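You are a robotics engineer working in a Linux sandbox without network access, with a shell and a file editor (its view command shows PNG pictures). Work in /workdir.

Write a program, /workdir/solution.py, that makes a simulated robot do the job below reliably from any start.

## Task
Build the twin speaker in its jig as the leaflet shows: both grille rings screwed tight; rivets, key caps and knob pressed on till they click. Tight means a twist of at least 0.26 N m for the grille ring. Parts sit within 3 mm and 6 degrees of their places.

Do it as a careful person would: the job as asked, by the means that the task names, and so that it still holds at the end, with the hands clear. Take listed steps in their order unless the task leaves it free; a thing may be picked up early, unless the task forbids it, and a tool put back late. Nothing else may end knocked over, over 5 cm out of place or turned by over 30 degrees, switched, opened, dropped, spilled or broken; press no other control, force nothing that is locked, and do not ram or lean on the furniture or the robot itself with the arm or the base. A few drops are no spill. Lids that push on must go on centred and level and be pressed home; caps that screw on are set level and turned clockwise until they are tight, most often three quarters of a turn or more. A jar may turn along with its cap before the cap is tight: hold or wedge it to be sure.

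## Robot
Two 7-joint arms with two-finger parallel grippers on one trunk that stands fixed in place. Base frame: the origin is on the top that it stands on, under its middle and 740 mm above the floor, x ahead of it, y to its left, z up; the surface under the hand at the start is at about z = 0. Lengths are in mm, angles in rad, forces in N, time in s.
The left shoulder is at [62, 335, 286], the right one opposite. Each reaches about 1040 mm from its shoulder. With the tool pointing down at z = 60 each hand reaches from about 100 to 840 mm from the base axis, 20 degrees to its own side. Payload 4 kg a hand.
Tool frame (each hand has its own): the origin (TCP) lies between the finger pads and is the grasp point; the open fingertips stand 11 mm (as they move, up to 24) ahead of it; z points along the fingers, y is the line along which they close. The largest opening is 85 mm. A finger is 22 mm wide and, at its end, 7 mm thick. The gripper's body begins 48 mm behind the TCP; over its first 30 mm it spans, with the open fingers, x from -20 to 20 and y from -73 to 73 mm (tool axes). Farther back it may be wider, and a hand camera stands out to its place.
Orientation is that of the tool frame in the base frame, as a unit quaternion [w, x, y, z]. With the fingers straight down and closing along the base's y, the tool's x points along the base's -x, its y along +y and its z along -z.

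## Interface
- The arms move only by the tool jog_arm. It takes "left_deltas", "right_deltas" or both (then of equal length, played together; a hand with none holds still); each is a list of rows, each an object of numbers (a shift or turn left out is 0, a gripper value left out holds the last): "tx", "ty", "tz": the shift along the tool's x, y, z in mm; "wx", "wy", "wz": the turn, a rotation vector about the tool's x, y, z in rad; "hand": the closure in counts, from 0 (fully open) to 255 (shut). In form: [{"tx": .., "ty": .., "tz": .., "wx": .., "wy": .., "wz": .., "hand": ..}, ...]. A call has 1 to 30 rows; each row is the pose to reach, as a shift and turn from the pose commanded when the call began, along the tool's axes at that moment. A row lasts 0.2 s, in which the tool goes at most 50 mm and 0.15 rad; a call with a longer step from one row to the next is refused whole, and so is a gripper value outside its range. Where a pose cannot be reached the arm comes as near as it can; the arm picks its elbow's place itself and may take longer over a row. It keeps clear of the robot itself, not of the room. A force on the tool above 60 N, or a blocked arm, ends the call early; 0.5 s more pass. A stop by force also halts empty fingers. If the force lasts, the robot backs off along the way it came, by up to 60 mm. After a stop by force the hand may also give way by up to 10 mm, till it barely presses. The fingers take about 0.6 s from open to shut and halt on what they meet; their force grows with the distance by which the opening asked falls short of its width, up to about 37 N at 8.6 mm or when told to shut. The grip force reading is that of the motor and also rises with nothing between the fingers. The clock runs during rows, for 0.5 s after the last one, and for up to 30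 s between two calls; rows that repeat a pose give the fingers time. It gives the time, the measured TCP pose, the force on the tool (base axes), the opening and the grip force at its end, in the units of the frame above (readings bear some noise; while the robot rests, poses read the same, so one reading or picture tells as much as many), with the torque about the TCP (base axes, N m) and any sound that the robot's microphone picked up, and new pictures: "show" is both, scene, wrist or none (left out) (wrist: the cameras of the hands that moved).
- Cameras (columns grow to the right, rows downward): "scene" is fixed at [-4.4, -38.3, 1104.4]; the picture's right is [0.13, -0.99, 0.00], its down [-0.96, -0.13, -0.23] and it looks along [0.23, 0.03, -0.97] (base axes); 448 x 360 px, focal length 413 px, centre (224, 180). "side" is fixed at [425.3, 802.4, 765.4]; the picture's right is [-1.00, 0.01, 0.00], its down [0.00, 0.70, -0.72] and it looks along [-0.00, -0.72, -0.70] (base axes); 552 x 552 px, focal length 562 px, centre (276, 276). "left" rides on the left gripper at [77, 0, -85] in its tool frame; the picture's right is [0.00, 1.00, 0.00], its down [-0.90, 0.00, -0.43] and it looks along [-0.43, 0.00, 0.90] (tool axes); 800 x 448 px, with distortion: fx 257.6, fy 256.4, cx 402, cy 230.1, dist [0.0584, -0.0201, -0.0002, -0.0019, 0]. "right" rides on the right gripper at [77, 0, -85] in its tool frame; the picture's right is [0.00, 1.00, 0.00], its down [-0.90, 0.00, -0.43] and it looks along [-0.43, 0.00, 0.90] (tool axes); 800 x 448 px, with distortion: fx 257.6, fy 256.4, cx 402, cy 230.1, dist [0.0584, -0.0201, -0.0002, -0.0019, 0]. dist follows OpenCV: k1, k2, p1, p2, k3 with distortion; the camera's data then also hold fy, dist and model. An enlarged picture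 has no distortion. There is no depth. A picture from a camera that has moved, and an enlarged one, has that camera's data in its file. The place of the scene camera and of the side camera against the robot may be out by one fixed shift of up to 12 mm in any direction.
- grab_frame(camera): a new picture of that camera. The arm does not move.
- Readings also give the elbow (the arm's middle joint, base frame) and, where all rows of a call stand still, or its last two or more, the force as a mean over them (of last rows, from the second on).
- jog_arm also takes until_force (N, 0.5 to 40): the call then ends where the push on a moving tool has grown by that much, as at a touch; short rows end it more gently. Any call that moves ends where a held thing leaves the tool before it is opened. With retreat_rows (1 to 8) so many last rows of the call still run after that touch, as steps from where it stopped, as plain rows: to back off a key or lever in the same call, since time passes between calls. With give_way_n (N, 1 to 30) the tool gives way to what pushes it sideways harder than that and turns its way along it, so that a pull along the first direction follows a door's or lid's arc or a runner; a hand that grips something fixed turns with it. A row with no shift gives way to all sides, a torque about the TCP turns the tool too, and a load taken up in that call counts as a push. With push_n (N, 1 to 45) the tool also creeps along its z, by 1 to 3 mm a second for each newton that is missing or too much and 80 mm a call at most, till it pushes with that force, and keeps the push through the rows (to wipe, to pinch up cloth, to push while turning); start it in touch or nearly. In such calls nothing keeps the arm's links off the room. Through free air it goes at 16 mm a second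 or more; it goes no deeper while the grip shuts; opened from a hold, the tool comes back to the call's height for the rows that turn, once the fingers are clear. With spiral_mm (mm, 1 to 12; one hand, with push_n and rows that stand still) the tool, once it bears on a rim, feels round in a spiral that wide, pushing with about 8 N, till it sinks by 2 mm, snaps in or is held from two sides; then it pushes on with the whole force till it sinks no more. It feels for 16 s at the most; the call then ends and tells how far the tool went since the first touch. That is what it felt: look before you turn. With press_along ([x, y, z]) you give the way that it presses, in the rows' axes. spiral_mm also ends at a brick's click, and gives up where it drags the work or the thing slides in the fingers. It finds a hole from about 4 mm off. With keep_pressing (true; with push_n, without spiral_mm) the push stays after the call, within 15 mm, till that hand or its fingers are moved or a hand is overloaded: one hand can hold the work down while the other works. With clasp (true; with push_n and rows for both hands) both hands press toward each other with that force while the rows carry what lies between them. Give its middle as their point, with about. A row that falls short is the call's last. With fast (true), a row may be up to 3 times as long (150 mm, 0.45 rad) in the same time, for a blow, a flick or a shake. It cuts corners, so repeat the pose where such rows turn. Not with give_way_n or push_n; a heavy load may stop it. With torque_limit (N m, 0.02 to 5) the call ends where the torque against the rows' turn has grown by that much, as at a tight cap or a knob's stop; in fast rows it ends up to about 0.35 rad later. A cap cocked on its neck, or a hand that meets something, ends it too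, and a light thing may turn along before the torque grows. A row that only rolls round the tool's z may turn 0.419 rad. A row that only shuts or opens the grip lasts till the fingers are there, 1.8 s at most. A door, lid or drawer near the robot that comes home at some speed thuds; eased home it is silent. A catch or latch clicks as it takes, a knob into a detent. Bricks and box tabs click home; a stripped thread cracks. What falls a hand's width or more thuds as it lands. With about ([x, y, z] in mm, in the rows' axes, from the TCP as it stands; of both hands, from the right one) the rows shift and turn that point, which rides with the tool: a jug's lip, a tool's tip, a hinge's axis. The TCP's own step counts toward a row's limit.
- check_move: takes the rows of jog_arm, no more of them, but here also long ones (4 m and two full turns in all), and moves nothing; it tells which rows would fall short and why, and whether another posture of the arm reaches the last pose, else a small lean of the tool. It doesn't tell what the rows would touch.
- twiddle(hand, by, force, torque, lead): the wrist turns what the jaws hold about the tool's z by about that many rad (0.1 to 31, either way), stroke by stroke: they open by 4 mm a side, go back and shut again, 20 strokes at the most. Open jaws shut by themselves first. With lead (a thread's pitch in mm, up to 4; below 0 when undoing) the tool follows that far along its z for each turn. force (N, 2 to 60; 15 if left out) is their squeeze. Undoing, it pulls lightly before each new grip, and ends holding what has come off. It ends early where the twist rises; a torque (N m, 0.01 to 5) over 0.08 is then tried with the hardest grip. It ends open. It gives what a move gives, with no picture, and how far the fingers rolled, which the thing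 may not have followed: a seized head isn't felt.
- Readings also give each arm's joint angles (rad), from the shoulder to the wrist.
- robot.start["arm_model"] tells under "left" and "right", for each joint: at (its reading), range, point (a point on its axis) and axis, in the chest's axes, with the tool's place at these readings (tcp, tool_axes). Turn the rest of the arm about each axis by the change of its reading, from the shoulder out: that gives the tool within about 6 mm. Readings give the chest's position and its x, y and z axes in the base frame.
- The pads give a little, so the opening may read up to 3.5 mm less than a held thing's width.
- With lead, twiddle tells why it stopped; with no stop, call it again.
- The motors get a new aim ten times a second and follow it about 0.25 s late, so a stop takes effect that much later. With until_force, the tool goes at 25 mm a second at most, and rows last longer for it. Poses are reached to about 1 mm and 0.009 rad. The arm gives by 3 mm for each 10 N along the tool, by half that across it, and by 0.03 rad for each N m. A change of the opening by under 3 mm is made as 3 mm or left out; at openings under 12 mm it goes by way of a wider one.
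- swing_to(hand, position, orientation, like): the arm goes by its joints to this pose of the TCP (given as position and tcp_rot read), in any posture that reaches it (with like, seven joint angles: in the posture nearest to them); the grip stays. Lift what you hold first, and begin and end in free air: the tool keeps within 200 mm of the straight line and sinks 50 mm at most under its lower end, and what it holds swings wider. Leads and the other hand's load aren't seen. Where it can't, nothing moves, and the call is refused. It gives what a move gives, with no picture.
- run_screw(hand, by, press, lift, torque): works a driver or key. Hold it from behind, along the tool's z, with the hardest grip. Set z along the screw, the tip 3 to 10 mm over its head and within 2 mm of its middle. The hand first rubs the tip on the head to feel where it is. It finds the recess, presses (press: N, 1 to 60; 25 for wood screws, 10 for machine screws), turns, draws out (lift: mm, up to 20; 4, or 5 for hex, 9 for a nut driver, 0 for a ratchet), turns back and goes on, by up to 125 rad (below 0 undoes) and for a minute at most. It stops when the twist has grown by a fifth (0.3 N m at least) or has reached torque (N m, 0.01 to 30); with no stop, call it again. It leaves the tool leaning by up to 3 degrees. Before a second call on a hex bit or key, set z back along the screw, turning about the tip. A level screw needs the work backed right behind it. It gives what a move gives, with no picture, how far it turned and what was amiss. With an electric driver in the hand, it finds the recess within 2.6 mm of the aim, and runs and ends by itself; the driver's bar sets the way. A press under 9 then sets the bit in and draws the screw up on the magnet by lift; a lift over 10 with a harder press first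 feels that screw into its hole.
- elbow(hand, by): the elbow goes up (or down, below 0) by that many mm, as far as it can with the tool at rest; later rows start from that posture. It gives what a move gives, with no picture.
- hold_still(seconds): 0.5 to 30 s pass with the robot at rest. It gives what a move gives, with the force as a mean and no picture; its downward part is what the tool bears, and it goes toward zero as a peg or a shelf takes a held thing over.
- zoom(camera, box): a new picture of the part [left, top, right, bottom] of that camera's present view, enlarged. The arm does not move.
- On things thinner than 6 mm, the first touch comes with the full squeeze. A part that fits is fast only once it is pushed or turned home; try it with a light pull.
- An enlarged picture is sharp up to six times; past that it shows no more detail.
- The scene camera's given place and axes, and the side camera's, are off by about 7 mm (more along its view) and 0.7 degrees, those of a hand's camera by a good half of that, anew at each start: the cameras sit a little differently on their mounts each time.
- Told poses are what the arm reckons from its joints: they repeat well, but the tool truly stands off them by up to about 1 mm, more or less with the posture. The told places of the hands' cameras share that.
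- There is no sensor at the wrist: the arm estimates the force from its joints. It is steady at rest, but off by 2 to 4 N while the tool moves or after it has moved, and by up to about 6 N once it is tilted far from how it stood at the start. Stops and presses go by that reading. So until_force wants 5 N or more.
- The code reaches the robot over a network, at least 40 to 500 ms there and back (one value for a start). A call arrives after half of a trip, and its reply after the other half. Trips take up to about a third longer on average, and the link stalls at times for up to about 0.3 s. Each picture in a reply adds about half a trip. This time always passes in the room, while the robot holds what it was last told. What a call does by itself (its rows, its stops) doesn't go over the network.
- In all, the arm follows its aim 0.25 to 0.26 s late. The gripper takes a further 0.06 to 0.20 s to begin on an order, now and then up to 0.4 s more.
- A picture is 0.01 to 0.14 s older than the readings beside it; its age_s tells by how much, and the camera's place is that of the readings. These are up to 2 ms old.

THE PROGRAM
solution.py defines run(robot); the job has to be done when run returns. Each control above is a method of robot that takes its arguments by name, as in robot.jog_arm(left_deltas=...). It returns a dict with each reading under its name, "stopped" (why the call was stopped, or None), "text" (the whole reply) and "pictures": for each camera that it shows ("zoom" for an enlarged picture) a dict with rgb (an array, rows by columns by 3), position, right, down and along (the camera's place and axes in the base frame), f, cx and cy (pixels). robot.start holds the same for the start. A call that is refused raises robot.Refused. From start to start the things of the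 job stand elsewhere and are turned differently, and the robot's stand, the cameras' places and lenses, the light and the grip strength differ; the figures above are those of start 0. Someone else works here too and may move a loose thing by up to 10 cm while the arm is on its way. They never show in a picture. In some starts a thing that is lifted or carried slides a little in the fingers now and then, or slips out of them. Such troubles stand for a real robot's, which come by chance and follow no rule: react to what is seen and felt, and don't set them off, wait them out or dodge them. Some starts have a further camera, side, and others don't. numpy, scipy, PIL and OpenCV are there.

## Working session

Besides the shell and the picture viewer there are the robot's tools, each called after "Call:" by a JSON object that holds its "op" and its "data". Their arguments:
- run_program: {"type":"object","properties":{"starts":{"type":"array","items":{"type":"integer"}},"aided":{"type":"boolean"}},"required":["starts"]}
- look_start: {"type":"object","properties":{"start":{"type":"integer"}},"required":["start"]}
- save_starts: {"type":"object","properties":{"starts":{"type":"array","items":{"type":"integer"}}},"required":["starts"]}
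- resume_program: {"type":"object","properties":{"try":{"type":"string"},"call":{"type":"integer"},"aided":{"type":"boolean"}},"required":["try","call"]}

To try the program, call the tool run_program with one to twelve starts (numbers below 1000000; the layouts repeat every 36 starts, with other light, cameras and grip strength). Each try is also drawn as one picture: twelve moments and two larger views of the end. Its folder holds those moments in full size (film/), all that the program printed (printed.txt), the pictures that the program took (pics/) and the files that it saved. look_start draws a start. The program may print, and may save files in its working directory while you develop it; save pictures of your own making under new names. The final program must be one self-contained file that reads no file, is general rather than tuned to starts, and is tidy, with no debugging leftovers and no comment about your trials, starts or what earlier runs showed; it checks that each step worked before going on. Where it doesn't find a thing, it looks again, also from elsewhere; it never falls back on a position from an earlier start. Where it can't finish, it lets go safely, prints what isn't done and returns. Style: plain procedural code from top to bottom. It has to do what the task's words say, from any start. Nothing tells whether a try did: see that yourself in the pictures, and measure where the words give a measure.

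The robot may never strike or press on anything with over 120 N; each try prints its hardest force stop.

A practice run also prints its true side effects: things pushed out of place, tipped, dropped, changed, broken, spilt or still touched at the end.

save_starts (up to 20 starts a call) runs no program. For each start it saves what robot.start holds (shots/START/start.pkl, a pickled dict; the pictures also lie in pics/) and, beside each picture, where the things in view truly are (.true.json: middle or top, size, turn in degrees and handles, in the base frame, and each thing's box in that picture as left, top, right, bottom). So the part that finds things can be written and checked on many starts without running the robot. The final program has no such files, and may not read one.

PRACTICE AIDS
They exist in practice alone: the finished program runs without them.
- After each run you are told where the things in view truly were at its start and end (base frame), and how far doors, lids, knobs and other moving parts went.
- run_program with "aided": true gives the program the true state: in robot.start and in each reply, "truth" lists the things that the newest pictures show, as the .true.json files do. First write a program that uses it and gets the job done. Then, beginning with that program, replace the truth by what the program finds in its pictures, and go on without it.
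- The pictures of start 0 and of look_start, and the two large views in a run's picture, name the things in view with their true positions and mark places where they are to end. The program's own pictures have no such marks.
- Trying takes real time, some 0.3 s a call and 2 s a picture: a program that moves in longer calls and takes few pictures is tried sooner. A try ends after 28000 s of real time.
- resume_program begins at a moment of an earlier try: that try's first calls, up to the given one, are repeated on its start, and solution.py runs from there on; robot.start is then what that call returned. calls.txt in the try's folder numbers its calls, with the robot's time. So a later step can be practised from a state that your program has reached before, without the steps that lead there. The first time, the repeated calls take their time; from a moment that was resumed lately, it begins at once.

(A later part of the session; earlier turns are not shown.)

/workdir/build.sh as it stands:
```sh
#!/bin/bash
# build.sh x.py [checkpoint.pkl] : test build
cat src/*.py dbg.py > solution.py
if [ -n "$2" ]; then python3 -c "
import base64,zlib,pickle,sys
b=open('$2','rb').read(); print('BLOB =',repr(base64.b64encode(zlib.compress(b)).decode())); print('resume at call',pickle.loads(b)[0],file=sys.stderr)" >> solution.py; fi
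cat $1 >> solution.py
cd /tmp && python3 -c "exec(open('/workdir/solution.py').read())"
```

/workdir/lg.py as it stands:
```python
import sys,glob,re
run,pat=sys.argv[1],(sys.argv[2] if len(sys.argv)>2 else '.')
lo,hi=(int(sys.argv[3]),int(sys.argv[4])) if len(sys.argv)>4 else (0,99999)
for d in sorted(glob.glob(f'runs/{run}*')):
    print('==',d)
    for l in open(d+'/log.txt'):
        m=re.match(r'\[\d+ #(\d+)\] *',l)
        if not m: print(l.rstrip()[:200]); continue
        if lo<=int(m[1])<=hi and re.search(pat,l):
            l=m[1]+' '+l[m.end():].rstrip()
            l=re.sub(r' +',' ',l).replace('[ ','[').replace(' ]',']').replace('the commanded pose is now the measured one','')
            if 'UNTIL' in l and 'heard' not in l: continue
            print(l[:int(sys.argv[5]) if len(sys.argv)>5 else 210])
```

```bash
cd /workdir && cat src/i_job.py; echo ------; cat dbg.py; echo -----; cat x0.py; echo ----; cat xd.py; echo ---; cat x2.py
```

```text
# ---------------------------------------------------------------- the job

# Points under each hand's camera (x, y on its own side) and the camera's height, for a first and a second look round.
ROUNDS = [([(330, 330), (600, 330), (560, 60), (330, 60)], 430),
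          ([(260, 200), (400, 450), (560, 450), (520, 200), (450, -20), (280, 20)], 380)]


def make_room():
    """The robot's own parts, and the walls along the far and the right edge of the table."""
    if "housing" not in cell:
        return robot_pieces()
    walls = shape_of([block(50, 900, 0, 900, 540, 0), block(900, 50, 0, 900, 0, -800)])
    return robot_pieces() + [(walls, shift(*cell["housing"]["pose"][:2, 3], 0))]


def begin(robot):
    start = robot.start
    cell.clear()
    cell.update(robot=robot, reading=start, mount=dict.fromkeys(HANDS, MOUNT), samples=dict.fromkeys(HANDS, 1),
                held=dict.fromkeys(HANDS), fixed=[], built=[], loose=[], failed=[], heard="", gain={}, table=[(0, -700), (760, 700)])
    cell["shoulder"] = {hand: np.array(start["arm_model"][hand]["point"][0]) * [1, 1, 0] + start["chest position"] for hand in HANDS}
    cell["in vain"], cell["doubtful"] = [], []
    cell["lens"] = {hand: dict(start["pictures"][hand], rgb=None) for hand in HANDS}
    cell["aim"] = {hand: tool(hand) for hand in HANDS}
    cell["room"] = make_room()
    for hand in HANDS:
        move(hand, raised(tool(hand), max(345 - tool(hand)[2, 3], 0)))
        swing(hand, rest_pose(hand))


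def get_bearings():
    """Find the housing, learn the cameras' places from it, and find all else. Tells whether the housing was found."""
    views = []
    for hand in HANDS:
        for places, height in ROUNDS:
            views += survey_views(hand, places, height)
            cell["gain"][hand] = white_balance([view for view in views if view["hand"] == hand])
            cell["fixed"] = cell["fixed"] or [thing for thing in find_kind("housing", views, cell["room"])[:1] if thing["score"] > 0.3]
            if cell["fixed"]:
                break
        else:
            return False
        housing = cell["housing"] = cell["fixed"][0]
        housing["pose"] = flat_pose(*housing["pose"][:3, 3], wrap(yaw_of(housing["pose"]), np.pi))
        if not calibrate(hand):
            return False
        park(hand)
    for view in views:
        view["pose"] = view["tool"] @ cell["mount"][view["hand"]]
    [keep(f's{k}', v) for k, v in enumerate(views)]  #DBG
    x, y = housing["pose"][:2, 3]
    cell["table"], cell["room"] = [(0, y - 660), (x + 460, y + 660)], make_room()
    cell["fixed"] += [{"kind": "jig", "pose": housing["pose"]},
                      find_leaflet([view for view in views if view["pose"][0, 3] > 500], housing["pose"])]
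    if not sort_out(views):
        survey()
    return True


def survey():
    """Look the whole table over again, and from other places too while a part is missing."""
    views = []
    for places, height in ROUNDS:
        for hand in HANDS:
            park(other(hand))
            views += survey_views(hand, places, height)
        [keep(f'r{len(cell["built"])}_{k}', v) for k, v in enumerate(views)]  #DBG
        if sort_out(views):
            return


def make_sure(thing):
    lose_track(thing)
    find_again(thing["kind"], cell.pop("last seen"), 30)


def seek(kind):
    """Find a part that is missing: round where it was last, by a survey, and then patch by patch all over the table.
    A doubtful find is tried once the places near by have shown nothing better."""
    start = cell.pop("last seen", None)
    if start is not None:
        find_again(kind, start, 130)
    if not missing(kind):
        return
    before = [middle_of(thing) for thing in loose(kind)]
    survey()
    for thing in loose(kind):
        if all(np.linalg.norm(middle_of(thing) - middle) > 15 for middle in before):
            make_sure(thing)
            if missing(kind):
                cell["in vain"].append(middle_of(thing))
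    middle = cell["housing"]["pose"][:2, 3]
    tiles = [middle + (x, y) for x in (-170, 0, 170, 340) for y in np.arange(-3.5, 4) * 170]
    tiles.sort(key=lambda tile: np.linalg.norm(tile - middle) + (0 if start is None else np.linalg.norm(tile - start[:2])))
    for count, tile in enumerate(tiles):
        doubtful = [thing for thing in cell["doubtful"] if thing["kind"] == kind and promise(thing) > 0.55 - 0.008 * count]
        if missing(kind) and doubtful and count > 1:
            adopt(max(doubtful, key=promise))
        if missing(kind):
            find_again(kind, tile, 125)
    cell["doubtful"] = []


def put_away(hand):
    """Put what the hand still holds on a free spot of the table, upright if it can be."""
    if holding(hand):
        held = cell["held"][hand]
        for attitude in (np.eye(4), DOWN @ held["grip"])[held["kind"] == "push rivet":]:
            for spot in islice(places_for(hand, held["kind"], inverse(held["grip"]), held["width"], attitude), 0, 40, 13):
                set_down(hand, spot, sure=False)
                if not holding(hand):
                    return
        move(hand, raised(tool(hand), -tool(hand)[2, 3]), pace=10, until_force=8)
        lose_track({"kind": held["kind"], "pose": tool(hand) @ held["grip"]})
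        let_go(hand, 12)


def attempt(plan, step):
    """Take the part, and either move it or build it in. Tells whether it is built in."""
    hand, goal = plan["hand"], plan["thing"]["pose"] @ plan["grip"]
    if not take(plan):
        cell["failed"].append(goal)
    elif "spot" in plan:
        set_down(hand, plan["spot"], plan["sure"])
    elif "hand_over" in plan:
        return hand_over(hand) and build_in(other(hand), step)
    else:
        return build_in(hand, step)
    return False


def do_step(step):
    """Build one part in. After a mishap, find the part and begin the step again. Tells whether it is done."""
    kind, searches = step[0], 0
    cell["failed"], cell["in vain"] = [], []
    for _ in range(14):
        if missing(kind):
            seek(kind)
        for thing in loose(kind):
            if not (standing(thing["pose"]) or "strayed" in thing):
                make_sure(thing)
        plan = plan_for(kind, place_of(step))
        log('PLAN', kind, plan and (plan['hand'], round(plan['cost'], 1), plan['grip'][:3, 2].round(2), plan['opening'], [k for k in ('spot', 'hand_over') if k in plan]))  #DBG
        if plan is None:
            searches += 1
            if searches > 2:
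                break
            cell["loose"] = [thing for thing in cell["loose"] if thing["kind"] != kind]
        elif attempt(plan, step):
            checkpoint(len(cell['built']))  #DBG
            return True
        for hand in HANDS:
            put_away(hand)
    return False


def work_through():
    for step in STEPS[len(cell["built"]):]:
        if not do_step(step):
            return


def run(robot):
    robot = Counted(robot)  #DBG
    try:
        begin(robot)
        if get_bearings():
            checkpoint(0)  #DBG
            work_through()
    except robot.Refused as refusal:
        print("The robot refused a move:", refusal)
    for hand in HANDS:
        put_away(hand)
        park(hand)
    left = [step[0] for step in STEPS[len(cell["built"]):]]
    print("Not built in: " + ", ".join(left) if left else "The speaker is built.")
    log('END', left)  #DBG
------


import pickle, time, base64, zlib
LOG = open('log.txt', 'w', buffering=1)
np.set_printoptions(precision=2, suppress=True, linewidth=170, legacy='1.25')
def log(*a): print(f"[{cell['reading']['clock']:.0f} #{CALLS[0]}]", *a, file=LOG)
CALLS = [0]
KEPT = {}
def keep(name, view):
    KEPT[name] = KEPT.get(name, 0) + 1
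    name += '' if KEPT[name] == 1 else f'_{KEPT[name]}'
    ok, png = cv2.imencode('.png', view['rgb'][..., ::-1])
    pickle.dump({k: v for k, v in view.items() if k in ('hand','tool','pose','f','fy','cx','cy','dist')} | {'reading': {k: v for k, v in cell['reading'].items() if k not in ('pictures', 'truth')}, 'state': state()}, open(name + '.pkl', 'wb'))
    open(name + '.png', 'wb').write(png.tobytes())
def state():
    return {k: v for k, v in cell.items() if k not in ('robot', 'reading', 'room')}
def checkpoint(name):
    pickle.dump((CALLS[0], state()), open(f'cp_{name}.pkl', 'wb')); log('checkpoint', name)
def brief(h):
    r = cell['reading']
    log(' ', h, r[h+'_position'], 'F', r[h+'_contact_force'], 'T', r[h+'_torque'], 'w', r[h+'_width'], r[h+'_finger_force'])
def extra(r):
    return [l for l in r['text'].split('\n') if not l.startswith(('clock', 'left_', 'right_', 'chest', 'left joints', 'right joints')) and l.strip()]
class Counted:
    def __init__(self, robot): self.r = robot; self.start = robot.start; self.Refused = robot.Refused
    def __getattr__(self, name):
        def call(**kw):
            CALLS[0] += 1
            try: r = getattr(self.r, name)(**kw)
            except self.Refused as e:
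                CALLS[0] -= 1; log('REFUSED', name, e); raise
            if name not in ('zoom', 'grab_frame', 'check_move') and (r['stopped'] or extra(r)): log('   >>', name, [e.replace('the force on the tool changed by as much as was asked; the commanded pose now lies on the row\'s line, as far along as the tool got', 'UNTIL') for e in extra(r)], {k: r[k] for k in r if not k.startswith(('left','right','chest','stopped')) and k not in ('text','pictures','clock','truth')} or '')
            return r
        return call
def restore(robot, blob):
    n, st = pickle.loads(zlib.decompress(base64.b64decode(blob)))
    CALLS[0] = n
    cell.clear(); cell.update(st); cell.update(robot=Counted(robot), reading=robot.start); cell['room'] = make_room(); cell.setdefault('doubtful', [])
-----
----


DROPS = []          # (step index, attempt filter, share of the route, extra height)
_follow, _build_in = follow, build_in
PENDING = {}
def build_in(hand, step):
    n = len(cell['built'])
    if n in PENDING and PENDING[n]:
        where = PENDING[n].pop(0)
        held = cell['held'][hand]
        cost, pose = placing_pose(hand, step[0], place_of(step), inverse(held['grip']), held['width'])
        route = route_to(hand, raised(pose, 25))
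        way = [p for leg in route for p in leg]
        if isinstance(where, float): spot = way[int(where * (len(way) - 1))]
        else: spot = shift(*where) @ pose
        travel(hand, spot)
        before = tool(hand) @ held['grip']
        set_fingers(hand, min(held['width'] + 20, 85))
        log('INJECT DROP', step[0], where, apply(before, middle_in(step[0])))
        set_fingers(hand, 0) if False else None
        lose_track({'kind': held['kind'], 'pose': before}); cell['held'][hand] = None
        return False
    return _build_in(hand, step)
---
import random
_run = run
def run(robot):
    rng = random.Random(int(abs(robot.start['left_position'][0]) * 10))
    for n in range(17):
        if rng.random() < 0.45: PENDING[n] = [rng.choice([0.15, 0.4, 0.6, 0.75, 0.9])]
    _run(robot)
```

```bash
cd /workdir && python3 lg.py 029 'on top|find again|REFUSED|LOST|no grasp|no way|END|PLAN.*(spot|hand_over|None)' 0 9999 150
```

```text
== runs/029_start15
60 PLAN felt pad ('right', 16.0, array([0. , 0.3 , -0.96]), 58, ['spot'])
67 PLAN felt pad ('right', 30.9, array([0.3 , -0. , -0.96]), 52, ['spot'])
162 PLAN push rivet ('right', 11.8, array([0., -0., 1.]), 18, ['hand_over'])
200 PLAN push rivet ('right', 11.8, array([0., 0., 1.]), 18, ['hand_over'])
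239 PLAN push rivet ('left', 12.1, array([0., 0., 1.]), 18, ['hand_over'])
284 PLAN push rivet ('left', 12.2, array([0., 0., 1.]), 18, ['hand_over'])
344 PLAN speaker driver ('right', 9.7, array([-0.21, 0.21, -0.96]), 60, ['spot'])
404 PLAN grille ring ('right', 9.6, array([-0.15, 0.26, -0.96]), 70, ['spot'])
533 END []
== runs/029_start20
68 find again felt pad [377.14 170.23 25.] 130
100 PLAN battery pack ('left', 9.8, array([-0.3 , 0. , -0.96]), 50, ['spot'])
176 PLAN push rivet ('right', 11.6, array([0., -0., 1.]), 18, ['hand_over'])
215 PLAN push rivet ('right', 12.4, array([0., -0., 1.]), 18, ['hand_over'])
256 PLAN push rivet ('left', 16.8, array([0., -0., 1.]), 18, ['hand_over'])
295 PLAN push rivet ('right', 20.4, array([0.29, 0.08, 0.96]), 18, ['hand_over'])
393 PLAN grille ring ('right', 9.4, array([0. , 0.3 , -0.96]), 70, ['spot'])
496 PLAN knob ('right', 12.9, array([0.42, -0.11, -0.9]), 33.9, ['spot'])
550 on top [0.38 0.42 1.55]
555 END []
== runs/029_start21
42 PLAN felt pad ('left', 10.0, array([0.3 , -0. , -0.96]), 52, ['spot'])
46 PLAN felt pad ('right', 13.5, array([-0. , -0.3 , -0.96]), 58, ['spot'])
86 PLAN felt pad ('left', 9.3, array([0.3 , -0. , -0.96]), 52, ['spot'])
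123 PLAN battery pack ('left', 16.2, array([0. , 0.58, -0.81]), 80, ['spot'])
199 PLAN push rivet ('right', 12.1, array([0., -0., 1.]), 18, ['hand_over'])
246 PLAN push rivet ('right', 13.5, array([0., -0., 1.]), 18, ['hand_over'])
315 PLAN push rivet ('left', 15.8, array([-0., 0., 1.]), 18, ['hand_over'])
353 PLAN push rivet ('left', 19.6, array([0.29, -0.08, 0.96]), 18, ['hand_over'])
585 on top [0.28 -0.7 1.95]
590 END []
== runs/029_start23
42 PLAN felt pad ('left', 9.3, array([0.3 , -0. , -0.96]), 52, ['spot'])
79 PLAN felt pad ('left', 9.3, array([0.3 , 0. , -0.96]), 52, ['spot'])
85 find again felt pad [313.61 292.25 25.] 130
118 PLAN battery pack ('right', 14.1, array([0. , 0.3 , -0.96]), 80, ['spot'])
198 PLAN push rivet ('right', 12.4, array([0., -0., 1.]), 18, ['hand_over'])
235 PLAN push rivet ('right', 13.8, array([-0., -0., 1.]), 18, ['hand_over'])
277 PLAN push rivet ('left', 11.3, array([0., 0., 1.]), 18, ['hand_over'])
314 PLAN push rivet ('left', 11.5, array([0., -0., 1.]), 18, ['hand_over'])
371 PLAN speaker driver ('left', 13.9, array([-0.08, 0.29, -0.96]), 60, ['spot'])
538 END []
== runs/029_start24
42 PLAN felt pad ('left', 9.6, array([0. , 0.3 , -0.96]), 58, ['spot'])
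48 find again felt pad [268.45 314.59 25.] 130
63 PLAN felt pad ('left', 10.0, array([0. , 0.3 , -0.96]), 58, ['spot'])
100 PLAN felt pad ('right', 14.0, array([0.3 , 0. , -0.96]), 52, ['spot'])
106 PLAN felt pad ('right', 29.1, array([-0. , -0.3 , -0.96]), 58, ['spot'])
176 LOST amplifier board
176 find again amplifier board [500.38 96.74 25.] 130
227 PLAN push rivet ('right', 11.6, array([0., -0., 1.]), 18, ['hand_over'])
267 PLAN push rivet ('right', 12.1, array([0., -0., 1.]), 18, ['hand_over'])
300 LOST push rivet
300 find again push rivet [374.73 124.99 25.] 130
314 PLAN push rivet ('right', 12.1, array([0., -0., 1.]), 18, ['hand_over'])
356 PLAN push rivet ('left', 11.6, array([0., 0., 1.]), 18, ['hand_over'])
394 PLAN push rivet ('left', 18.0, array([0.29, 0.08, 0.96]), 18, ['hand_over'])
406 REFUSED swing_to it found no way there; nothing moved
407 REFUSED swing_to it found no way there; nothing moved
408 REFUSED swing_to it found no way there; nothing moved
496 PLAN grille ring ('right', 13.1, array([0.11, 0.42, -0.9]), 70, ['spot'])
602 PLAN knob ('right', 9.6, array([-0.15, 0.26, -0.96]), 33.9, ['spot'])
616 LOST knob
616 find again knob [450.95 65.58 25.] 130
657 on top [-0.12 -0.23 1.24]
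662 END []
== runs/029_start25
80 PLAN battery pack ('left', 9.4, array([0. , 0.3 , -0.96]), 80, ['spot'])
127 find again amplifier board [463.99 66.02 25.] 130
178 PLAN push rivet ('right', 11.6, array([0., -0., 1.]), 18, ['hand_over'])
216 PLAN push rivet ('right', 11.6, array([0., -0., 1.]), 18, ['hand_over'])
256 PLAN push rivet ('left', 11.8, array([0., 0., 1.]), 18, ['hand_over'])
297 PLAN push rivet ('left', 15.0, array([0., -0., 1.]), 18, ['hand_over'])
342 on top [0.28 0.06 -0.03]
366 PLAN speaker driver ('right', 9.5, array([0.29, 0.08, -0.96]), 60, ['spot'])
510 PLAN knob ('right', 13.0, array([-0.22, 0.38, -0.9]), 33.9, ['spot'])
552 END []
== runs/029_start26
60 PLAN felt pad ('right', 16.2, array([0. , 0.3 , -0.96]), 58, ['spot'])
74 LOST felt pad
74 find again felt pad [386.23 99.6 25.] 130
88 PLAN felt pad ('left', 16.3, array([-0. , -0.3 , -0.96]), 58, ['spot'])
163 PLAN front panel ('left', 9.5, array([0.3 , -0. , -0.96]), 60.8, ['spot'])
199 PLAN push rivet ('right', 11.6, array([0., -0., 1.]), 18, ['hand_over'])
256 PLAN push rivet ('right', 11.7, array([0., -0., 1.]), 18, ['hand_over'])
302 PLAN push rivet ('left', 11.7, array([0., 0., 1.]), 18, ['hand_over'])
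345 PLAN push rivet ('left', 15.5, array([0., 0., 1.]), 18, ['hand_over'])
455 PLAN grille ring ('right', 9.8, array([-0.08, 0.29, -0.96]), 70, ['spot'])
585 on top [0.07 -0.4 0.26]
590 END []
== runs/029_start27
61 PLAN felt pad ('right', 9.7, array([0. , -0.3 , -0.96]), 58, ['spot'])
66 PLAN felt pad ('right', 18.0, array([-0.3 , 0. , -0.96]), 52, ['spot'])
102 PLAN battery pack ('left', 21.2, array([-0. , 0.3 , -0.96]), 80, ['spot'])
145 find again amplifier board [458.23 -7.49 25.] 130
198 PLAN push rivet ('right', 11.6, array([0., -0., 1.]), 18, ['hand_over'])
237 PLAN push rivet ('right', 11.6, array([0., -0., 1.]), 18, ['hand_over'])
276 PLAN push rivet ('left', 14.4, array([0., 0., 1.]), 18, ['hand_over'])
313 PLAN push rivet ('left', 18.2, array([0., 0., 1.]), 18, ['hand_over'])
369 PLAN speaker driver ('right', 9.7, array([-0.26, 0.15, -0.96]), 60, ['spot'])
449 PLAN red key cap ('right', 9.5, array([0. , 0.3 , -0.96]), 25.3, ['spot'])
529 PLAN knob ('right', 10.4, array([-0.21, 0.21, -0.96]), 33.9, ['spot'])
573 on top [0.5 1.01 1.52]
578 END []
```

Call:
{"op": "run_program", "data": {"starts": [28,29,30,32,33,35]}}

```text
start 28: the program ran to its end; ended at 1574 s after 646 calls; force stops 0; side effects: none; picture: runs/030_start28/film.png
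truly, at the start (base frame, mm): battery pack middle [385.0, 202.0, 10.0], turned 74.0 degrees; felt pad middle [423.0, 128.0, 8.0], turned 76.0 degrees; felt pad middle [166.0, 323.0, 8.0], turned 129.0 degrees; amplifier board middle [452.0, 33.0, 15.0], turned 98.0 degrees; front panel middle [425.0, 377.0, 7.0], turned 119.0 degrees; speaker driver middle [310.0, -445.0, 17.0], turned -58.0 degrees; speaker driver middle [130.0, -171.0, 17.0], turned 162.0 degrees; grille ring middle [283.0, -213.0, 10.0], turned -37.0 degrees; grille ring middle [189.0, -256.0, 10.0], turned 165.0 degrees; push rivet middle [151.0, -64.0, 12.0], turned -147.0 degrees; push rivet middle [414.0, -163.0, 12.0], turned -102.0 degrees; push rivet middle [502.0, -368.0, 12.0], turned -105.0 degrees; push rivet middle [544.0, -336.0, 12.0], turned 93.0 degrees; red key cap middle [405.0, -339.0, 6.0], turned -102.0 degrees; white key cap middle [484.0, -221.0, 6.0], turned 168.0 degrees; yellow key cap middle [349.0, -204.0, 6.0], turned -32.0 degrees
truly, at the end (base frame, mm): battery pack middle [310.0, -9.0, 22.0], turned 90.0 degrees; felt pad middle [310.0, 58.0, 20.0], turned 90.0 degrees; felt pad middle [311.0, -77.0, 20.0], turned 90.0 degrees; amplifier board middle [311.0, -9.0, 50.0], turned -90.0 degrees; front panel middle [310.0, -9.0, 55.0], turned 90.0 degrees; speaker driver middle [309.0, 58.0, 53.0], turned -103.0 degrees; speaker driver middle [311.0, -76.0, 53.0], turned 104.0 degrees; grille ring middle [309.0, 57.0, 64.0], turned 118.0 degrees; grille ring middle [310.0, -75.0, 64.0], turned -39.0 degrees; push rivet middle [347.0, -110.0, 53.0], turned -78.0 degrees; push rivet middle [275.0, -111.0, 53.0], turned -122.0 degrees; push rivet middle [274.0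, 91.0, 53.0], turned 91.0 degrees; push rivet middle [346.0, 92.0, 53.0], turned 56.0 degrees; red key cap middle [295.0, 9.0, 62.0], turned -26.0 degrees; white key cap middle [295.0, -9.0, 62.0], turned -71.0 degrees; yellow key cap middle [295.0, -27.0, 62.0], turned 27.0 degrees
The speaker is built.

start 29: the program ran to its end; ended at 1472 s after 599 calls; force stops 0; side effects: none; picture: runs/030_start29/film.png
truly, at the start (base frame, mm): battery pack middle [185.0, 47.0, 10.0], turned -83.0 degrees; felt pad middle [247.0, 283.0, 8.0], turned -135.0 degrees; felt pad middle [328.0, 207.0, 8.0], turned -41.0 degrees; amplifier board middle [448.0, 71.0, 15.0], turned 41.0 degrees; front panel middle [440.0, 266.0, 7.0], turned -98.0 degrees; speaker driver middle [598.0, -294.0, 17.0], turned -57.0 degrees; speaker driver middle [375.0, -397.0, 17.0], turned 44.0 degrees; grille ring middle [320.0, -222.0, 10.0], turned 46.0 degrees; grille ring middle [597.0, -415.0, 10.0], turned -100.0 degrees; push rivet middle [532.0, -82.0, 12.0], turned -20.0 degrees; push rivet middle [168.0, -9.0, 12.0], turned 133.0 degrees; push rivet middle [519.0, -279.0, 12.0], turned -48.0 degrees; push rivet middle [386.0, -105.0, 9.0], turned -7.0 degrees; red key cap middle [393.0, -208.0, 6.0], turned 96.0 degrees; white key cap middle [120.0, -84.0, 6.0], turned -34.0 degrees; yellow key cap middle [546.0, -354.0, 6.0], turned -176.0 degrees
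truly, at the end (base frame, mm): battery pack middle [310.0, -11.0, 22.0], turned -90.0 degrees; felt pad middle [311.0, -78.0, 20.0], turned -89.0 degrees; felt pad middle [310.0, 58.0, 20.0], turned -90.0 degrees; amplifier board middle [310.0, -11.0, 50.0], turned -90.0 degrees; front panel middle [310.0, -10.0, 55.0], turned -89.0 degrees; speaker driver middle [311.0, -76.0, 53.0], turned 111.0 degrees; speaker driver middle [310.0, 56.0, 53.0], turned -15.0 degrees; grille ring middle [310.0, 56.0, 64.0], turned -176.0 degrees; grille ring middle [311.0, -76.0, 64.0], turned 171.0 degrees; push rivet middle [274.0, 91.0, 53.0], turned 21.0 degrees; push rivet middle [347.0, -111.0, 53.0], turned -103.0 degrees; push rivet middle [346.0, 91.0, 53.0], turned -117.0 degrees; push rivet middle [275.0, -111.0, 53.0], turned 34.0 degrees; red key cap middle [294.0, 7.0, 62.0], turned 66.0 degrees; white key cap middle [294.0, -11.0, 62.0], turned 177.0 degrees; yellow key cap middle [294.0, -29.0, 62.0], turned -85.0 degrees
The speaker is built.

start 30: the program ran to its end; ended at 1218 s after 565 calls; force stops 0; side effects: none; picture: runs/030_start30/film.png
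truly, at the start (base frame, mm): battery pack middle [225.0, 433.0, 10.0], turned -55.0 degrees; felt pad middle [304.0, 232.0, 8.0], turned 46.0 degrees; felt pad middle [160.0, 317.0, 8.0], turned -139.0 degrees; amplifier board middle [433.0, 64.0, 15.0], turned 125.0 degrees; front panel middle [430.0, 277.0, 7.0], turned -99.0 degrees; speaker driver middle [365.0, -215.0, 17.0], turned -173.0 degrees; speaker driver middle [117.0, -113.0, 17.0], turned -52.0 degrees; grille ring middle [240.0, -233.0, 10.0], turned -38.0 degrees; grille ring middle [225.0, -449.0, 10.0], turned 20.0 degrees; push rivet middle [566.0, 242.0, 12.0], turned -88.0 degrees; push rivet middle [500.0, -40.0, 12.0], turned -57.0 degrees; push rivet middle [473.0, -215.0, 12.0], turned 10.0 degrees; push rivet middle [516.0, -195.0, 12.0], turned 76.0 degrees; red key cap middle [402.0, -286.0, 6.0], turned -60.0 degrees; white key cap middle [421.0, -131.0, 6.0], turned 38.0 degrees; yellow key cap middle [513.0, -252.0, 6.0], turned 69.0 degrees
truly, at the end (base frame, mm): battery pack middle [310.0, -9.0, 22.0], turned -89.0 degrees; felt pad middle [310.0, 59.0, 20.0], turned -90.0 degrees; felt pad middle [310.0, -77.0, 20.0], turned -90.0 degrees; amplifier board middle [311.0, -9.0, 50.0], turned -89.0 degrees; front panel middle [310.0, -10.0, 55.0], turned -90.0 degrees; speaker driver middle [309.0, 56.0, 53.0], turned 154.0 degrees; speaker driver middle [311.0, -75.0, 53.0], turned -123.0 degrees; grille ring middle [309.0, 56.0, 64.0], turned 117.0 degrees; grille ring middle [310.0, -76.0, 64.0], turned 143.0 degrees; push rivet middle [347.0, -110.0, 53.0], turned 43.0 degrees; push rivet middle [273.0, 91.0, 53.0], turned 73.0 degrees; push rivet middle [275.0,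 -111.0, 53.0], turned 127.0 degrees; push rivet middle [345.0, 92.0, 53.0], turned 180.0 degrees; red key cap middle [294.0, 9.0, 62.0], turned 15.0 degrees; white key cap middle [295.0, -9.0, 62.0], turned 128.0 degrees; yellow key cap middle [295.0, -27.0, 62.0], turned 144.0 degrees
The speaker is built.

start 32: the program ran to its end; ended at 1266 s after 516 calls; force stops 0; side effects: none; picture: runs/030_start32/film.png
truly, at the start (base frame, mm): battery pack middle [197.0, 267.0, 10.0], turned -120.0 degrees; felt pad middle [315.0, 318.0, 8.0], turned 21.0 degrees; felt pad middle [296.0, 556.0, 8.0], turned 133.0 degrees; amplifier board middle [479.0, 187.0, 15.0], turned 102.0 degrees; front panel middle [482.0, 463.0, 7.0], turned 14.0 degrees; speaker driver middle [175.0, -122.0, 17.0], turned -116.0 degrees; speaker driver middle [126.0, -215.0, 17.0], turned -43.0 degrees; grille ring middle [316.0, -108.0, 10.0], turned 9.0 degrees; grille ring middle [411.0, -122.0, 10.0], turned -98.0 degrees; push rivet middle [486.0, -11.0, 12.0], turned 144.0 degrees; push rivet middle [400.0, 103.0, 12.0], turned -171.0 degrees; push rivet middle [550.0, -228.0, 12.0], turned 151.0 degrees; push rivet middle [275.0, -249.0, 12.0], turned -122.0 degrees; red key cap middle [378.0, -266.0, 6.0], turned 176.0 degrees; white key cap middle [430.0, -368.0, 6.0], turned 94.0 degrees; yellow key cap middle [504.0, -304.0, 6.0], turned -157.0 degrees
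truly, at the end (base frame, mm): battery pack middle [310.0, 91.0, 22.0], turned 91.0 degrees; felt pad middle [311.0, 22.0, 20.0], turned 91.0 degrees; felt pad middle [310.0, 158.0, 20.0], turned -90.0 degrees; amplifier board middle [311.0, 91.0, 50.0], turned -90.0 degrees; front panel middle [309.0, 90.0, 55.0], turned -90.0 degrees; speaker driver middle [309.0, 156.0, 53.0], turned -131.0 degrees; speaker driver middle [311.0, 23.0, 53.0], turned -61.0 degrees; grille ring middle [309.0, 156.0, 64.0], turned 147.0 degrees; grille ring middle [310.0, 24.0, 64.0], turned 128.0 degrees; push rivet middle [275.0, -11.0, 53.0], turned -53.0 degrees; push rivet middle [274.0, 191.0, 53.0], turned 155.0 degrees; push rivet middle [346.0, 192.0, 53.0], turned 59.0 degrees; push rivet middle [347.0, -10.0, 53.0], turned 108.0 degrees; red key cap middle [294.0, 109.0, 62.0], turned -122.0 degrees; white key cap middle [295.0, 91.0, 62.0], turned -174.0 degrees; yellow key cap middle [295.0, 73.0, 62.0], turned -66.0 degrees
The speaker is built.

start 33: the program ran to its end; ended at 1218 s after 540 calls; force stops 0; side effects: none; picture: runs/030_start33/film.png
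truly, at the start (base frame, mm): battery pack middle [345.0, 419.0, 10.0], turned -66.0 degrees; felt pad middle [130.0, 243.0, 8.0], turned -147.0 degrees; felt pad middle [211.0, 107.0, 8.0], turned 5.0 degrees; amplifier board middle [437.0, 223.0, 15.0], turned -96.0 degrees; front panel middle [574.0, 401.0, 7.0], turned 130.0 degrees; speaker driver middle [147.0, -106.0, 17.0], turned -120.0 degrees; speaker driver middle [491.0, -324.0, 17.0], turned 77.0 degrees; grille ring middle [299.0, -124.0, 10.0], turned 159.0 degrees; grille ring middle [348.0, -261.0, 10.0], turned -42.0 degrees; push rivet middle [495.0, 133.0, 12.0], turned -91.0 degrees; push rivet middle [449.0, 114.0, 12.0], turned 180.0 degrees; push rivet middle [499.0, 105.0, 12.0], turned 98.0 degrees; push rivet middle [153.0, -230.0, 12.0], turned 140.0 degrees; red key cap middle [495.0, -111.0, 6.0], turned -33.0 degrees; white key cap middle [396.0, -127.0, 6.0], turned -116.0 degrees; yellow key cap middle [259.0, -283.0, 6.0], turned 23.0 degrees
truly, at the end (base frame, mm): battery pack middle [310.0, 90.0, 22.0], turned -90.0 degrees; felt pad middle [311.0, 23.0, 20.0], turned -89.0 degrees; felt pad middle [310.0, 159.0, 20.0], turned -89.0 degrees; amplifier board middle [311.0, 91.0, 50.0], turned -89.0 degrees; front panel middle [309.0, 90.0, 55.0], turned 90.0 degrees; speaker driver middle [310.0, 24.0, 53.0], turned 16.0 degrees; speaker driver middle [310.0, 156.0, 53.0], turned 2.0 degrees; grille ring middle [309.0, 156.0, 64.0], turned -64.0 degrees; grille ring middle [310.0, 24.0, 64.0], turned -158.0 degrees; push rivet middle [275.0, -11.0, 53.0], turned 106.0 degrees; push rivet middle [346.0, 192.0, 53.0], turned -163.0 degrees; push rivet middle [274.0,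 191.0, 53.0], turned -111.0 degrees; push rivet middle [347.0, -10.0, 53.0], turned -6.0 degrees; red key cap middle [294.0, 109.0, 62.0], turned -2.0 degrees; white key cap middle [295.0, 91.0, 62.0], turned -55.0 degrees; yellow key cap middle [295.0, 73.0, 62.0], turned 5.0 degrees
The speaker is built.

start 35: the program ran to its end; ended at 1435 s after 607 calls; force stops 0; side effects: none; picture: runs/030_start35/film.png
truly, at the start (base frame, mm): battery pack middle [99.0, 201.0, 10.0], turned -1.0 degrees; felt pad middle [174.0, 214.0, 8.0], turned -32.0 degrees; felt pad middle [166.0, 337.0, 8.0], turned -166.0 degrees; amplifier board middle [350.0, 245.0, 15.0], turned 179.0 degrees; front panel middle [555.0, 370.0, 7.0], turned 118.0 degrees; speaker driver middle [164.0, -173.0, 17.0], turned 4.0 degrees; speaker driver middle [411.0, -219.0, 17.0], turned 9.0 degrees; grille ring middle [294.0, -245.0, 10.0], turned -96.0 degrees; grille ring middle [531.0, -383.0, 10.0], turned 23.0 degrees; push rivet middle [417.0, -305.0, 12.0], turned 82.0 degrees; push rivet middle [349.0, -296.0, 12.0], turned 28.0 degrees; push rivet middle [461.0, 113.0, 12.0], turned 151.0 degrees; push rivet middle [226.0, -186.0, 12.0], turned 176.0 degrees; red key cap middle [512.0, -293.0, 6.0], turned -10.0 degrees; white key cap middle [294.0, -469.0, 6.0], turned 143.0 degrees; yellow key cap middle [466.0, -296.0, 6.0], turned 110.0 degrees
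truly, at the end (base frame, mm): battery pack middle [310.0, -10.0, 22.0], turned -89.0 degrees; felt pad middle [311.0, -78.0, 20.0], turned 90.0 degrees; amplifier board middle [311.0, -9.0, 50.0], turned -90.0 degrees; front panel middle [310.0, -9.0, 55.0], turned 90.0 degrees; speaker driver middle [311.0, -75.0, 53.0], turned -87.0 degrees; speaker driver middle [309.0, 58.0, 53.0], turned -20.0 degrees; grille ring middle [310.0, -75.0, 64.0], turned -137.0 degrees; grille ring middle [309.0, 57.0, 64.0], turned 117.0 degrees; push rivet middle [346.0, 92.0, 53.0], turned -125.0 degrees; push rivet middle [275.0, -111.0, 53.0], turned 92.0 degrees; push rivet middle [274.0, 91.0, 53.0], turned 180.0 degrees; push rivet middle [347.0, -110.0, 53.0], turned -145.0 degrees; red key cap middle [295.0, 9.0, 62.0], turned 65.0 degrees; white key cap middle [295.0, -9.0, 62.0], turned -7.0 degrees; yellow key cap middle [295.0, -27.0, 62.0], turned -159.0 degrees; volume knob middle [323.0, -9.0, 65.0], turned 19.0 degrees
The speaker is built.
```

```bash
cd /workdir && cp -r src src_old5 && cat xd.py x2.py > xx.py && ./build.sh xx.py && python3 lg.py 030 'on top|find again|REFUSED|LOST|no grasp|no way|None' 0 9999 150
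```

```text
== runs/030_start28
244 find again push rivet [450. 64.16 25.] 130
404 REFUSED swing_to it found no way there; nothing moved
405 REFUSED swing_to it found no way there; nothing moved
406 REFUSED swing_to it found no way there; nothing moved
407 REFUSED swing_to it found no way there; nothing moved
== runs/030_start29
53 LOST felt pad
53 find again felt pad [308.92 57.9 25.] 130
260 find again push rivet [391.35 -106.14 25.] 130
291 find again push rivet [450. 64.33 25.] 130
594 on top [1.05 0.94 0.63]
== runs/030_start30
== runs/030_start32
== runs/030_start33
164 find again push rivet [448.55 114.13 25.] 130
535 on top [0.23 -0.31 1.]
== runs/030_start35
158 find again amplifier board [349.49 245.23 25.] 130
602 on top [0.1 0.17 1.31]
```

Call:
{"op": "run_program", "data": {"starts": [1,2,3,4,5,6]}}

```text
start 1: the program ran to its end; ended at 2089 s after 758 calls; force stops 0; side effects: none; picture: runs/031_start1/film.png
truly, at the start (base frame, mm): battery pack middle [270.0, 404.0, 10.0], turned 23.0 degrees; felt pad middle [145.0, 435.0, 8.0], turned -80.0 degrees; felt pad middle [254.0, 495.0, 8.0], turned -42.0 degrees; amplifier board middle [481.0, 166.0, 15.0], turned -123.0 degrees; front panel middle [469.0, 361.0, 7.0], turned 113.0 degrees; speaker driver middle [420.0, -124.0, 17.0], turned 132.0 degrees; speaker driver middle [508.0, -77.0, 17.0], turned 157.0 degrees; grille ring middle [281.0, -173.0, 10.0], turned 26.0 degrees; grille ring middle [388.0, -228.0, 10.0], turned 34.0 degrees; push rivet middle [191.0, 106.0, 12.0], turned -42.0 degrees; push rivet middle [218.0, 194.0, 12.0], turned -22.0 degrees; push rivet middle [424.0, -354.0, 12.0], turned 85.0 degrees; push rivet middle [385.0, -79.0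, 12.0], turned -98.0 degrees; red key cap middle [163.0, -3.0, 6.0], turned 44.0 degrees; white key cap middle [348.0, -330.0, 6.0], turned -121.0 degrees; yellow key cap middle [428.0, -321.0, 6.0], turned 122.0 degrees
truly, at the end (base frame, mm): battery pack middle [310.0, 90.0, 22.0], turned -89.0 degrees; felt pad middle [310.0, 159.0, 20.0], turned 91.0 degrees; felt pad middle [310.0, 23.0, 20.0], turned 90.0 degrees; amplifier board middle [310.0, 91.0, 50.0], turned -89.0 degrees; front panel middle [310.0, 91.0, 55.0], turned 90.0 degrees; speaker driver middle [309.0, 157.0, 53.0], turned 166.0 degrees; speaker driver middle [310.0, 24.0, 53.0], turned -139.0 degrees; grille ring middle [310.0, 25.0, 64.0], turned -27.0 degrees; grille ring middle [309.0, 157.0, 64.0], turned 172.0 degrees; push rivet middle [275.0, -11.0, 53.0], turned 72.0 degrees; push rivet middle [347.0, -10.0, 53.0], turned -43.0 degrees; push rivet middle [274.0, 191.0, 53.0], turned -39.0 degrees; push rivet middle [346.0, 192.0, 53.0], turned 54.0 degrees; red key cap middle [294.0, 109.0, 62.0], turned 29.0 degrees; white key cap middle [294.0, 91.0, 62.0], turned 93.0 degrees; yellow key cap middle [295.0, 73.0, 62.0], turned -148.0 degrees
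The speaker is built.

start 2: the program ran to its end; ended at 2871 s after 922 calls; force stops 0; side effects: none; picture: runs/031_start2/film.png
truly, at the start (base frame, mm): battery pack middle [169.0, 267.0, 10.0], turned 33.0 degrees; felt pad middle [286.0, 300.0, 8.0], turned -167.0 degrees; felt pad middle [149.0, 463.0, 8.0], turned 31.0 degrees; amplifier board middle [454.0, 260.0, 15.0], turned -68.0 degrees; front panel middle [393.0, 467.0, 7.0], turned -62.0 degrees; speaker driver middle [418.0, -176.0, 17.0], turned 138.0 degrees; speaker driver middle [535.0, -287.0, 17.0], turned 147.0 degrees; grille ring middle [195.0, -154.0, 10.0], turned 141.0 degrees; grille ring middle [238.0, -280.0, 10.0], turned 176.0 degrees; push rivet middle [439.0, -87.0, 12.0], turned 34.0 degrees; push rivet middle [474.0, -202.0, 12.0], turned 154.0 degrees; push rivet middle [316.0, -166.0, 12.0], turned -68.0 degrees; push rivet middle [454.0, -286.0, 12.0], turned 173.0 degrees; red key cap middle [525.0, 51.0, 6.0], turned -159.0 degrees; white key cap middle [396.0, 40.0, 6.0], turned -142.0 degrees; yellow key cap middle [364.0, -100.0, 6.0], turned -99.0 degrees
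truly, at the end (base frame, mm): battery pack middle [310.0, 91.0, 22.0], turned -90.0 degrees; felt pad middle [310.0, 159.0, 20.0], turned 90.0 degrees; felt pad middle [311.0, 23.0, 20.0], turned -90.0 degrees; amplifier board middle [311.0, 89.0, 50.0], turned -90.0 degrees; front panel middle [311.0, 91.0, 55.0], turned -90.0 degrees; speaker driver middle [312.0, 156.0, 53.0], turned 107.0 degrees; speaker driver middle [311.0, 25.0, 53.0], turned -79.0 degrees; grille ring middle [311.0, 157.0, 64.0], turned -173.0 degrees; grille ring middle [311.0, 25.0, 64.0], turned 125.0 degrees; push rivet middle [347.0, -11.0, 53.0], turned -87.0 degrees; push rivet middle [347.0, 191.0, 53.0], turned 116.0 degrees; push rivet middle [275.0, -11.0, 53.0], turned -8.0 degrees; push rivet middle [275.0, 191.0, 53.0], turned 172.0 degrees; red key cap middle [290.0, 129.0, 59.0], turned -164.0 degrees; white key cap middle [396.0, 40.0, 6.0], turned -142.0 degrees; yellow key cap middle [364.0, -100.0, 6.0], turned -99.0 degrees
Not built in: red key cap, white key cap, yellow key cap, knob

start 3: the program ran to its end; ended at 2422 s after 730 calls; force stops 0; side effects: none; picture: runs/031_start3/film.png
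truly, at the start (base frame, mm): battery pack middle [212.0, 211.0, 10.0], turned -7.0 degrees; felt pad middle [194.0, 397.0, 8.0], turned 53.0 degrees; felt pad middle [93.0, 142.0, 8.0], turned -121.0 degrees; amplifier board middle [114.0, -7.0, 15.0], turned -153.0 degrees; front panel middle [391.0, 324.0, 7.0], turned -160.0 degrees; speaker driver middle [340.0, -215.0, 17.0], turned 157.0 degrees; speaker driver middle [250.0, -287.0, 17.0], turned 155.0 degrees; grille ring middle [497.0, -276.0, 10.0], turned -129.0 degrees; grille ring middle [398.0, -298.0, 10.0], turned 73.0 degrees; push rivet middle [282.0, 197.0, 12.0], turned 45.0 degrees; push rivet middle [423.0, 116.0, 12.0], turned -9.0 degrees; push rivet middle [204.0, -196.0, 12.0], turned -61.0 degrees; push rivet middle [374.0, 4.0, 12.0], turned -68.0 degrees; red key cap middle [337.0, -288.0, 6.0], turned 63.0 degrees; white key cap middle [326.0, -357.0, 6.0], turned 30.0 degrees; yellow key cap middle [57.0, -91.0, 6.0], turned -34.0 degrees
truly, at the end (base frame, mm): battery pack middle [260.0, -10.0, 22.0], turned -90.0 degrees; felt pad middle [260.0, 58.0, 20.0], turned -90.0 degrees; felt pad middle [260.0, -78.0, 20.0], turned -90.0 degrees; amplifier board middle [260.0, -10.0, 50.0], turned -90.0 degrees; front panel middle [260.0, -10.0, 55.0], turned -90.0 degrees; speaker driver middle [340.0, -215.0, 17.0], turned 157.0 degrees; speaker driver middle [250.0, -287.0, 17.0], turned 155.0 degrees; grille ring middle [497.0, -276.0, 10.0], turned -129.0 degrees; grille ring middle [398.0, -298.0, 10.0], turned 73.0 degrees; push rivet middle [224.0, 91.0, 53.0], turned -75.0 degrees; push rivet middle [125.0, 310.0, 7.0], turned 0.0 degrees; push rivet middle [224.0,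 -111.0, 53.0], turned 178.0 degrees; push rivet middle [296.0, 91.0, 53.0], turned 36.0 degrees; red key cap middle [337.0, -288.0, 6.0], turned 63.0 degrees; white key cap middle [326.0, -357.0, 6.0], turned 30.0 degrees; yellow key cap middle [57.0, -91.0, 6.0], turned -34.0 degrees
Not built in: push rivet, speaker driver, speaker driver, grille ring, grille ring, red key cap, white key cap, yellow key cap, knob

start 4: the program ran to its end; ended at 1866 s after 691 calls; force stops 0; side effects: none; picture: runs/031_start4/film.png
truly, at the start (base frame, mm): battery pack middle [120.0, 154.0, 10.0], turned 6.0 degrees; felt pad middle [327.0, 236.0, 8.0], turned -76.0 degrees; felt pad middle [151.0, 392.0, 8.0], turned -81.0 degrees; amplifier board middle [441.0, 181.0, 15.0], turned -147.0 degrees; front panel middle [445.0, 396.0, 7.0], turned -11.0 degrees; speaker driver middle [343.0, -284.0, 17.0], turned -62.0 degrees; speaker driver middle [607.0, -310.0, 17.0], turned 155.0 degrees; grille ring middle [254.0, -143.0, 10.0], turned 11.0 degrees; grille ring middle [368.0, -152.0, 10.0], turned 39.0 degrees; push rivet middle [532.0, 159.0, 12.0], turned 57.0 degrees; push rivet middle [235.0, 53.0, 10.0], turned -158.0 degrees; push rivet middle [393.0, -37.0, 7.0], turned 2.0 degrees; push rivet middle [451.0, -232.0, 12.0], turned 156.0 degrees; red key cap middle [109.0, -146.0, 6.0], turned -21.0 degrees; white key cap middle [368.0, -350.0, 6.0], turned -116.0 degrees; yellow key cap middle [183.0, 82.0, 6.0], turned 55.0 degrees
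truly, at the end (base frame, mm): battery pack middle [310.0, 40.0, 22.0], turned -89.0 degrees; felt pad middle [309.0, 108.0, 20.0], turned -90.0 degrees; felt pad middle [311.0, -28.0, 20.0], turned -90.0 degrees; amplifier board middle [311.0, 41.0, 50.0], turned -90.0 degrees; front panel middle [310.0, 41.0, 55.0], turned -90.0 degrees; speaker driver middle [311.0, -26.0, 53.0], turned 17.0 degrees; speaker driver middle [309.0, 107.0, 53.0], turned 80.0 degrees; grille ring middle [310.0, -25.0, 64.0], turned -32.0 degrees; grille ring middle [309.0, 107.0, 64.0], turned 8.0 degrees; push rivet middle [275.0, -61.0, 53.0], turned -177.0 degrees; push rivet middle [347.0, -60.0, 53.0], turned 56.0 degrees; push rivet middle [346.0, 142.0, 53.0], turned -90.0 degrees; push rivet middle [274.0, 141.0, 53.0], turned 116.0 degrees; red key cap middle [295.0, 59.0, 62.0], turned 140.0 degrees; white key cap middle [295.0, 41.0, 62.0], turned -25.0 degrees; yellow key cap middle [295.0, 23.0, 62.0], turned -166.0 degrees
The speaker is built.

start 5: the program ran to its end; ended at 6702 s after 1861 calls; force stops 0; side effects: none; picture: runs/031_start5/film.png
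truly, at the start (base frame, mm): battery pack middle [225.0, 318.0, 10.0], turned 19.0 degrees; felt pad middle [386.0, 409.0, 8.0], turned 128.0 degrees; felt pad middle [342.0, 539.0, 8.0], turned 147.0 degrees; amplifier board middle [431.0, 201.0, 15.0], turned -106.0 degrees; front panel middle [493.0, 473.0, 7.0], turned 91.0 degrees; speaker driver middle [97.0, -86.0, 17.0], turned 115.0 degrees; speaker driver middle [362.0, -196.0, 17.0], turned -69.0 degrees; grille ring middle [479.0, -152.0, 10.0], turned 88.0 degrees; grille ring middle [444.0, -282.0, 10.0], turned 24.0 degrees; push rivet middle [252.0, -74.0, 12.0], turned 11.0 degrees; push rivet middle [531.0, 52.0, 12.0], turned 55.0 degrees; push rivet middle [495.0, 98.0, 12.0], turned 133.0 degrees; push rivet middle [223.0, -40.0, 12.0], turned 6.0 degrees; white key cap middle [364.0, -405.0, 6.0], turned 171.0 degrees; yellow key cap middle [588.0, -247.0, 6.0], turned 46.0 degrees; volume knob middle [407.0, -128.0, 9.0], turned -108.0 degrees
truly, at the end (base frame, mm): battery pack middle [310.0, 91.0, 22.0], turned 90.0 degrees; felt pad middle [310.0, 22.0, 20.0], turned -90.0 degrees; felt pad middle [310.0, 158.0, 20.0], turned 90.0 degrees; amplifier board middle [310.0, 90.0, 50.0], turned -90.0 degrees; front panel middle [310.0, 90.0, 55.0], turned 90.0 degrees; speaker driver middle [97.0, -86.0, 17.0], turned 115.0 degrees; speaker driver middle [362.0, -196.0, 17.0], turned -69.0 degrees; grille ring middle [479.0, -152.0, 10.0], turned 88.0 degrees; grille ring middle [444.0, -282.0, 10.0], turned 24.0 degrees; push rivet middle [274.0, 191.0, 53.0], turned 43.0 degrees; push rivet middle [300.0, 175.0, 40.0], turned -54.0 degrees; push rivet middle [346.0, 191.0, 53.0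], turned 9.0 degrees; push rivet middle [320.0, 38.0, 35.0], turned -71.0 degrees; red key cap middle [156.0, -99.0, 6.0], turned -33.0 degrees; white key cap middle [364.0, -405.0, 6.0], turned 171.0 degrees; yellow key cap middle [588.0, -247.0, 6.0], turned 46.0 degrees
Not built in: push rivet, push rivet, speaker driver, speaker driver, grille ring, grille ring, red key cap, white key cap, yellow key cap, knob

start 6: the program ran to its end; ended at 4223 s after 1299 calls; force stops 0; side effects: none; picture: runs/031_start6/film.png
truly, at the start (base frame, mm): battery pack middle [327.0, 303.0, 10.0], turned 153.0 degrees; felt pad middle [163.0, 334.0, 8.0], turned -110.0 degrees; felt pad middle [217.0, 426.0, 8.0], turned -50.0 degrees; amplifier board middle [492.0, 210.0, 15.0], turned -56.0 degrees; front panel middle [433.0, 408.0, 7.0], turned -90.0 degrees; speaker driver middle [293.0, -193.0, 17.0], turned 175.0 degrees; speaker driver middle [225.0, -181.0, 17.0], turned -93.0 degrees; grille ring middle [322.0, -306.0, 10.0], turned -123.0 degrees; grille ring middle [245.0, -84.0, 10.0], turned -46.0 degrees; push rivet middle [224.0, 164.0, 7.0], turned 44.0 degrees; push rivet middle [619.0, -234.0, 12.0], turned -10.0 degrees; push rivet middle [420.0, 169.0, 12.0], turned 69.0 degrees; push rivet middle [486.0, -255.0, 12.0], turned 15.0 degrees; red key cap middle [523.0, 1.0, 6.0], turned 121.0 degrees; white key cap middle [495.0, -74.0, 6.0], turned -179.0 degrees; yellow key cap middle [412.0, 104.0, 6.0], turned -93.0 degrees
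truly, at the end (base frame, mm): battery pack middle [309.0, 91.0, 22.0], turned 90.0 degrees; felt pad middle [310.0, 158.0, 20.0], turned -90.0 degrees; felt pad middle [311.0, 23.0, 20.0], turned 90.0 degrees; amplifier board middle [310.0, 91.0, 50.0], turned -90.0 degrees; front panel middle [310.0, 90.0, 55.0], turned -90.0 degrees; speaker driver middle [309.0, 156.0, 53.0], turned -159.0 degrees; speaker driver middle [311.0, 24.0, 53.0], turned -144.0 degrees; grille ring middle [310.0, 24.0, 64.0], turned -96.0 degrees; grille ring middle [309.0, 156.0, 64.0], turned -22.0 degrees; push rivet middle [346.0, 192.0, 53.0], turned -150.0 degrees; push rivet middle [347.0, -10.0, 53.0], turned 114.0 degrees; push rivet middle [275.0, -11.0, 53.0], turned 109.0 degrees; push rivet middle [274.0, 191.0, 53.0], turned -14.0 degrees; red key cap middle [294.0, 109.0, 62.0], turned 106.0 degrees; white key cap middle [294.0, 91.0, 62.0], turned -88.0 degrees; yellow key cap middle [294.0, 73.0, 62.0], turned 12.0 degrees
The speaker is built.
```

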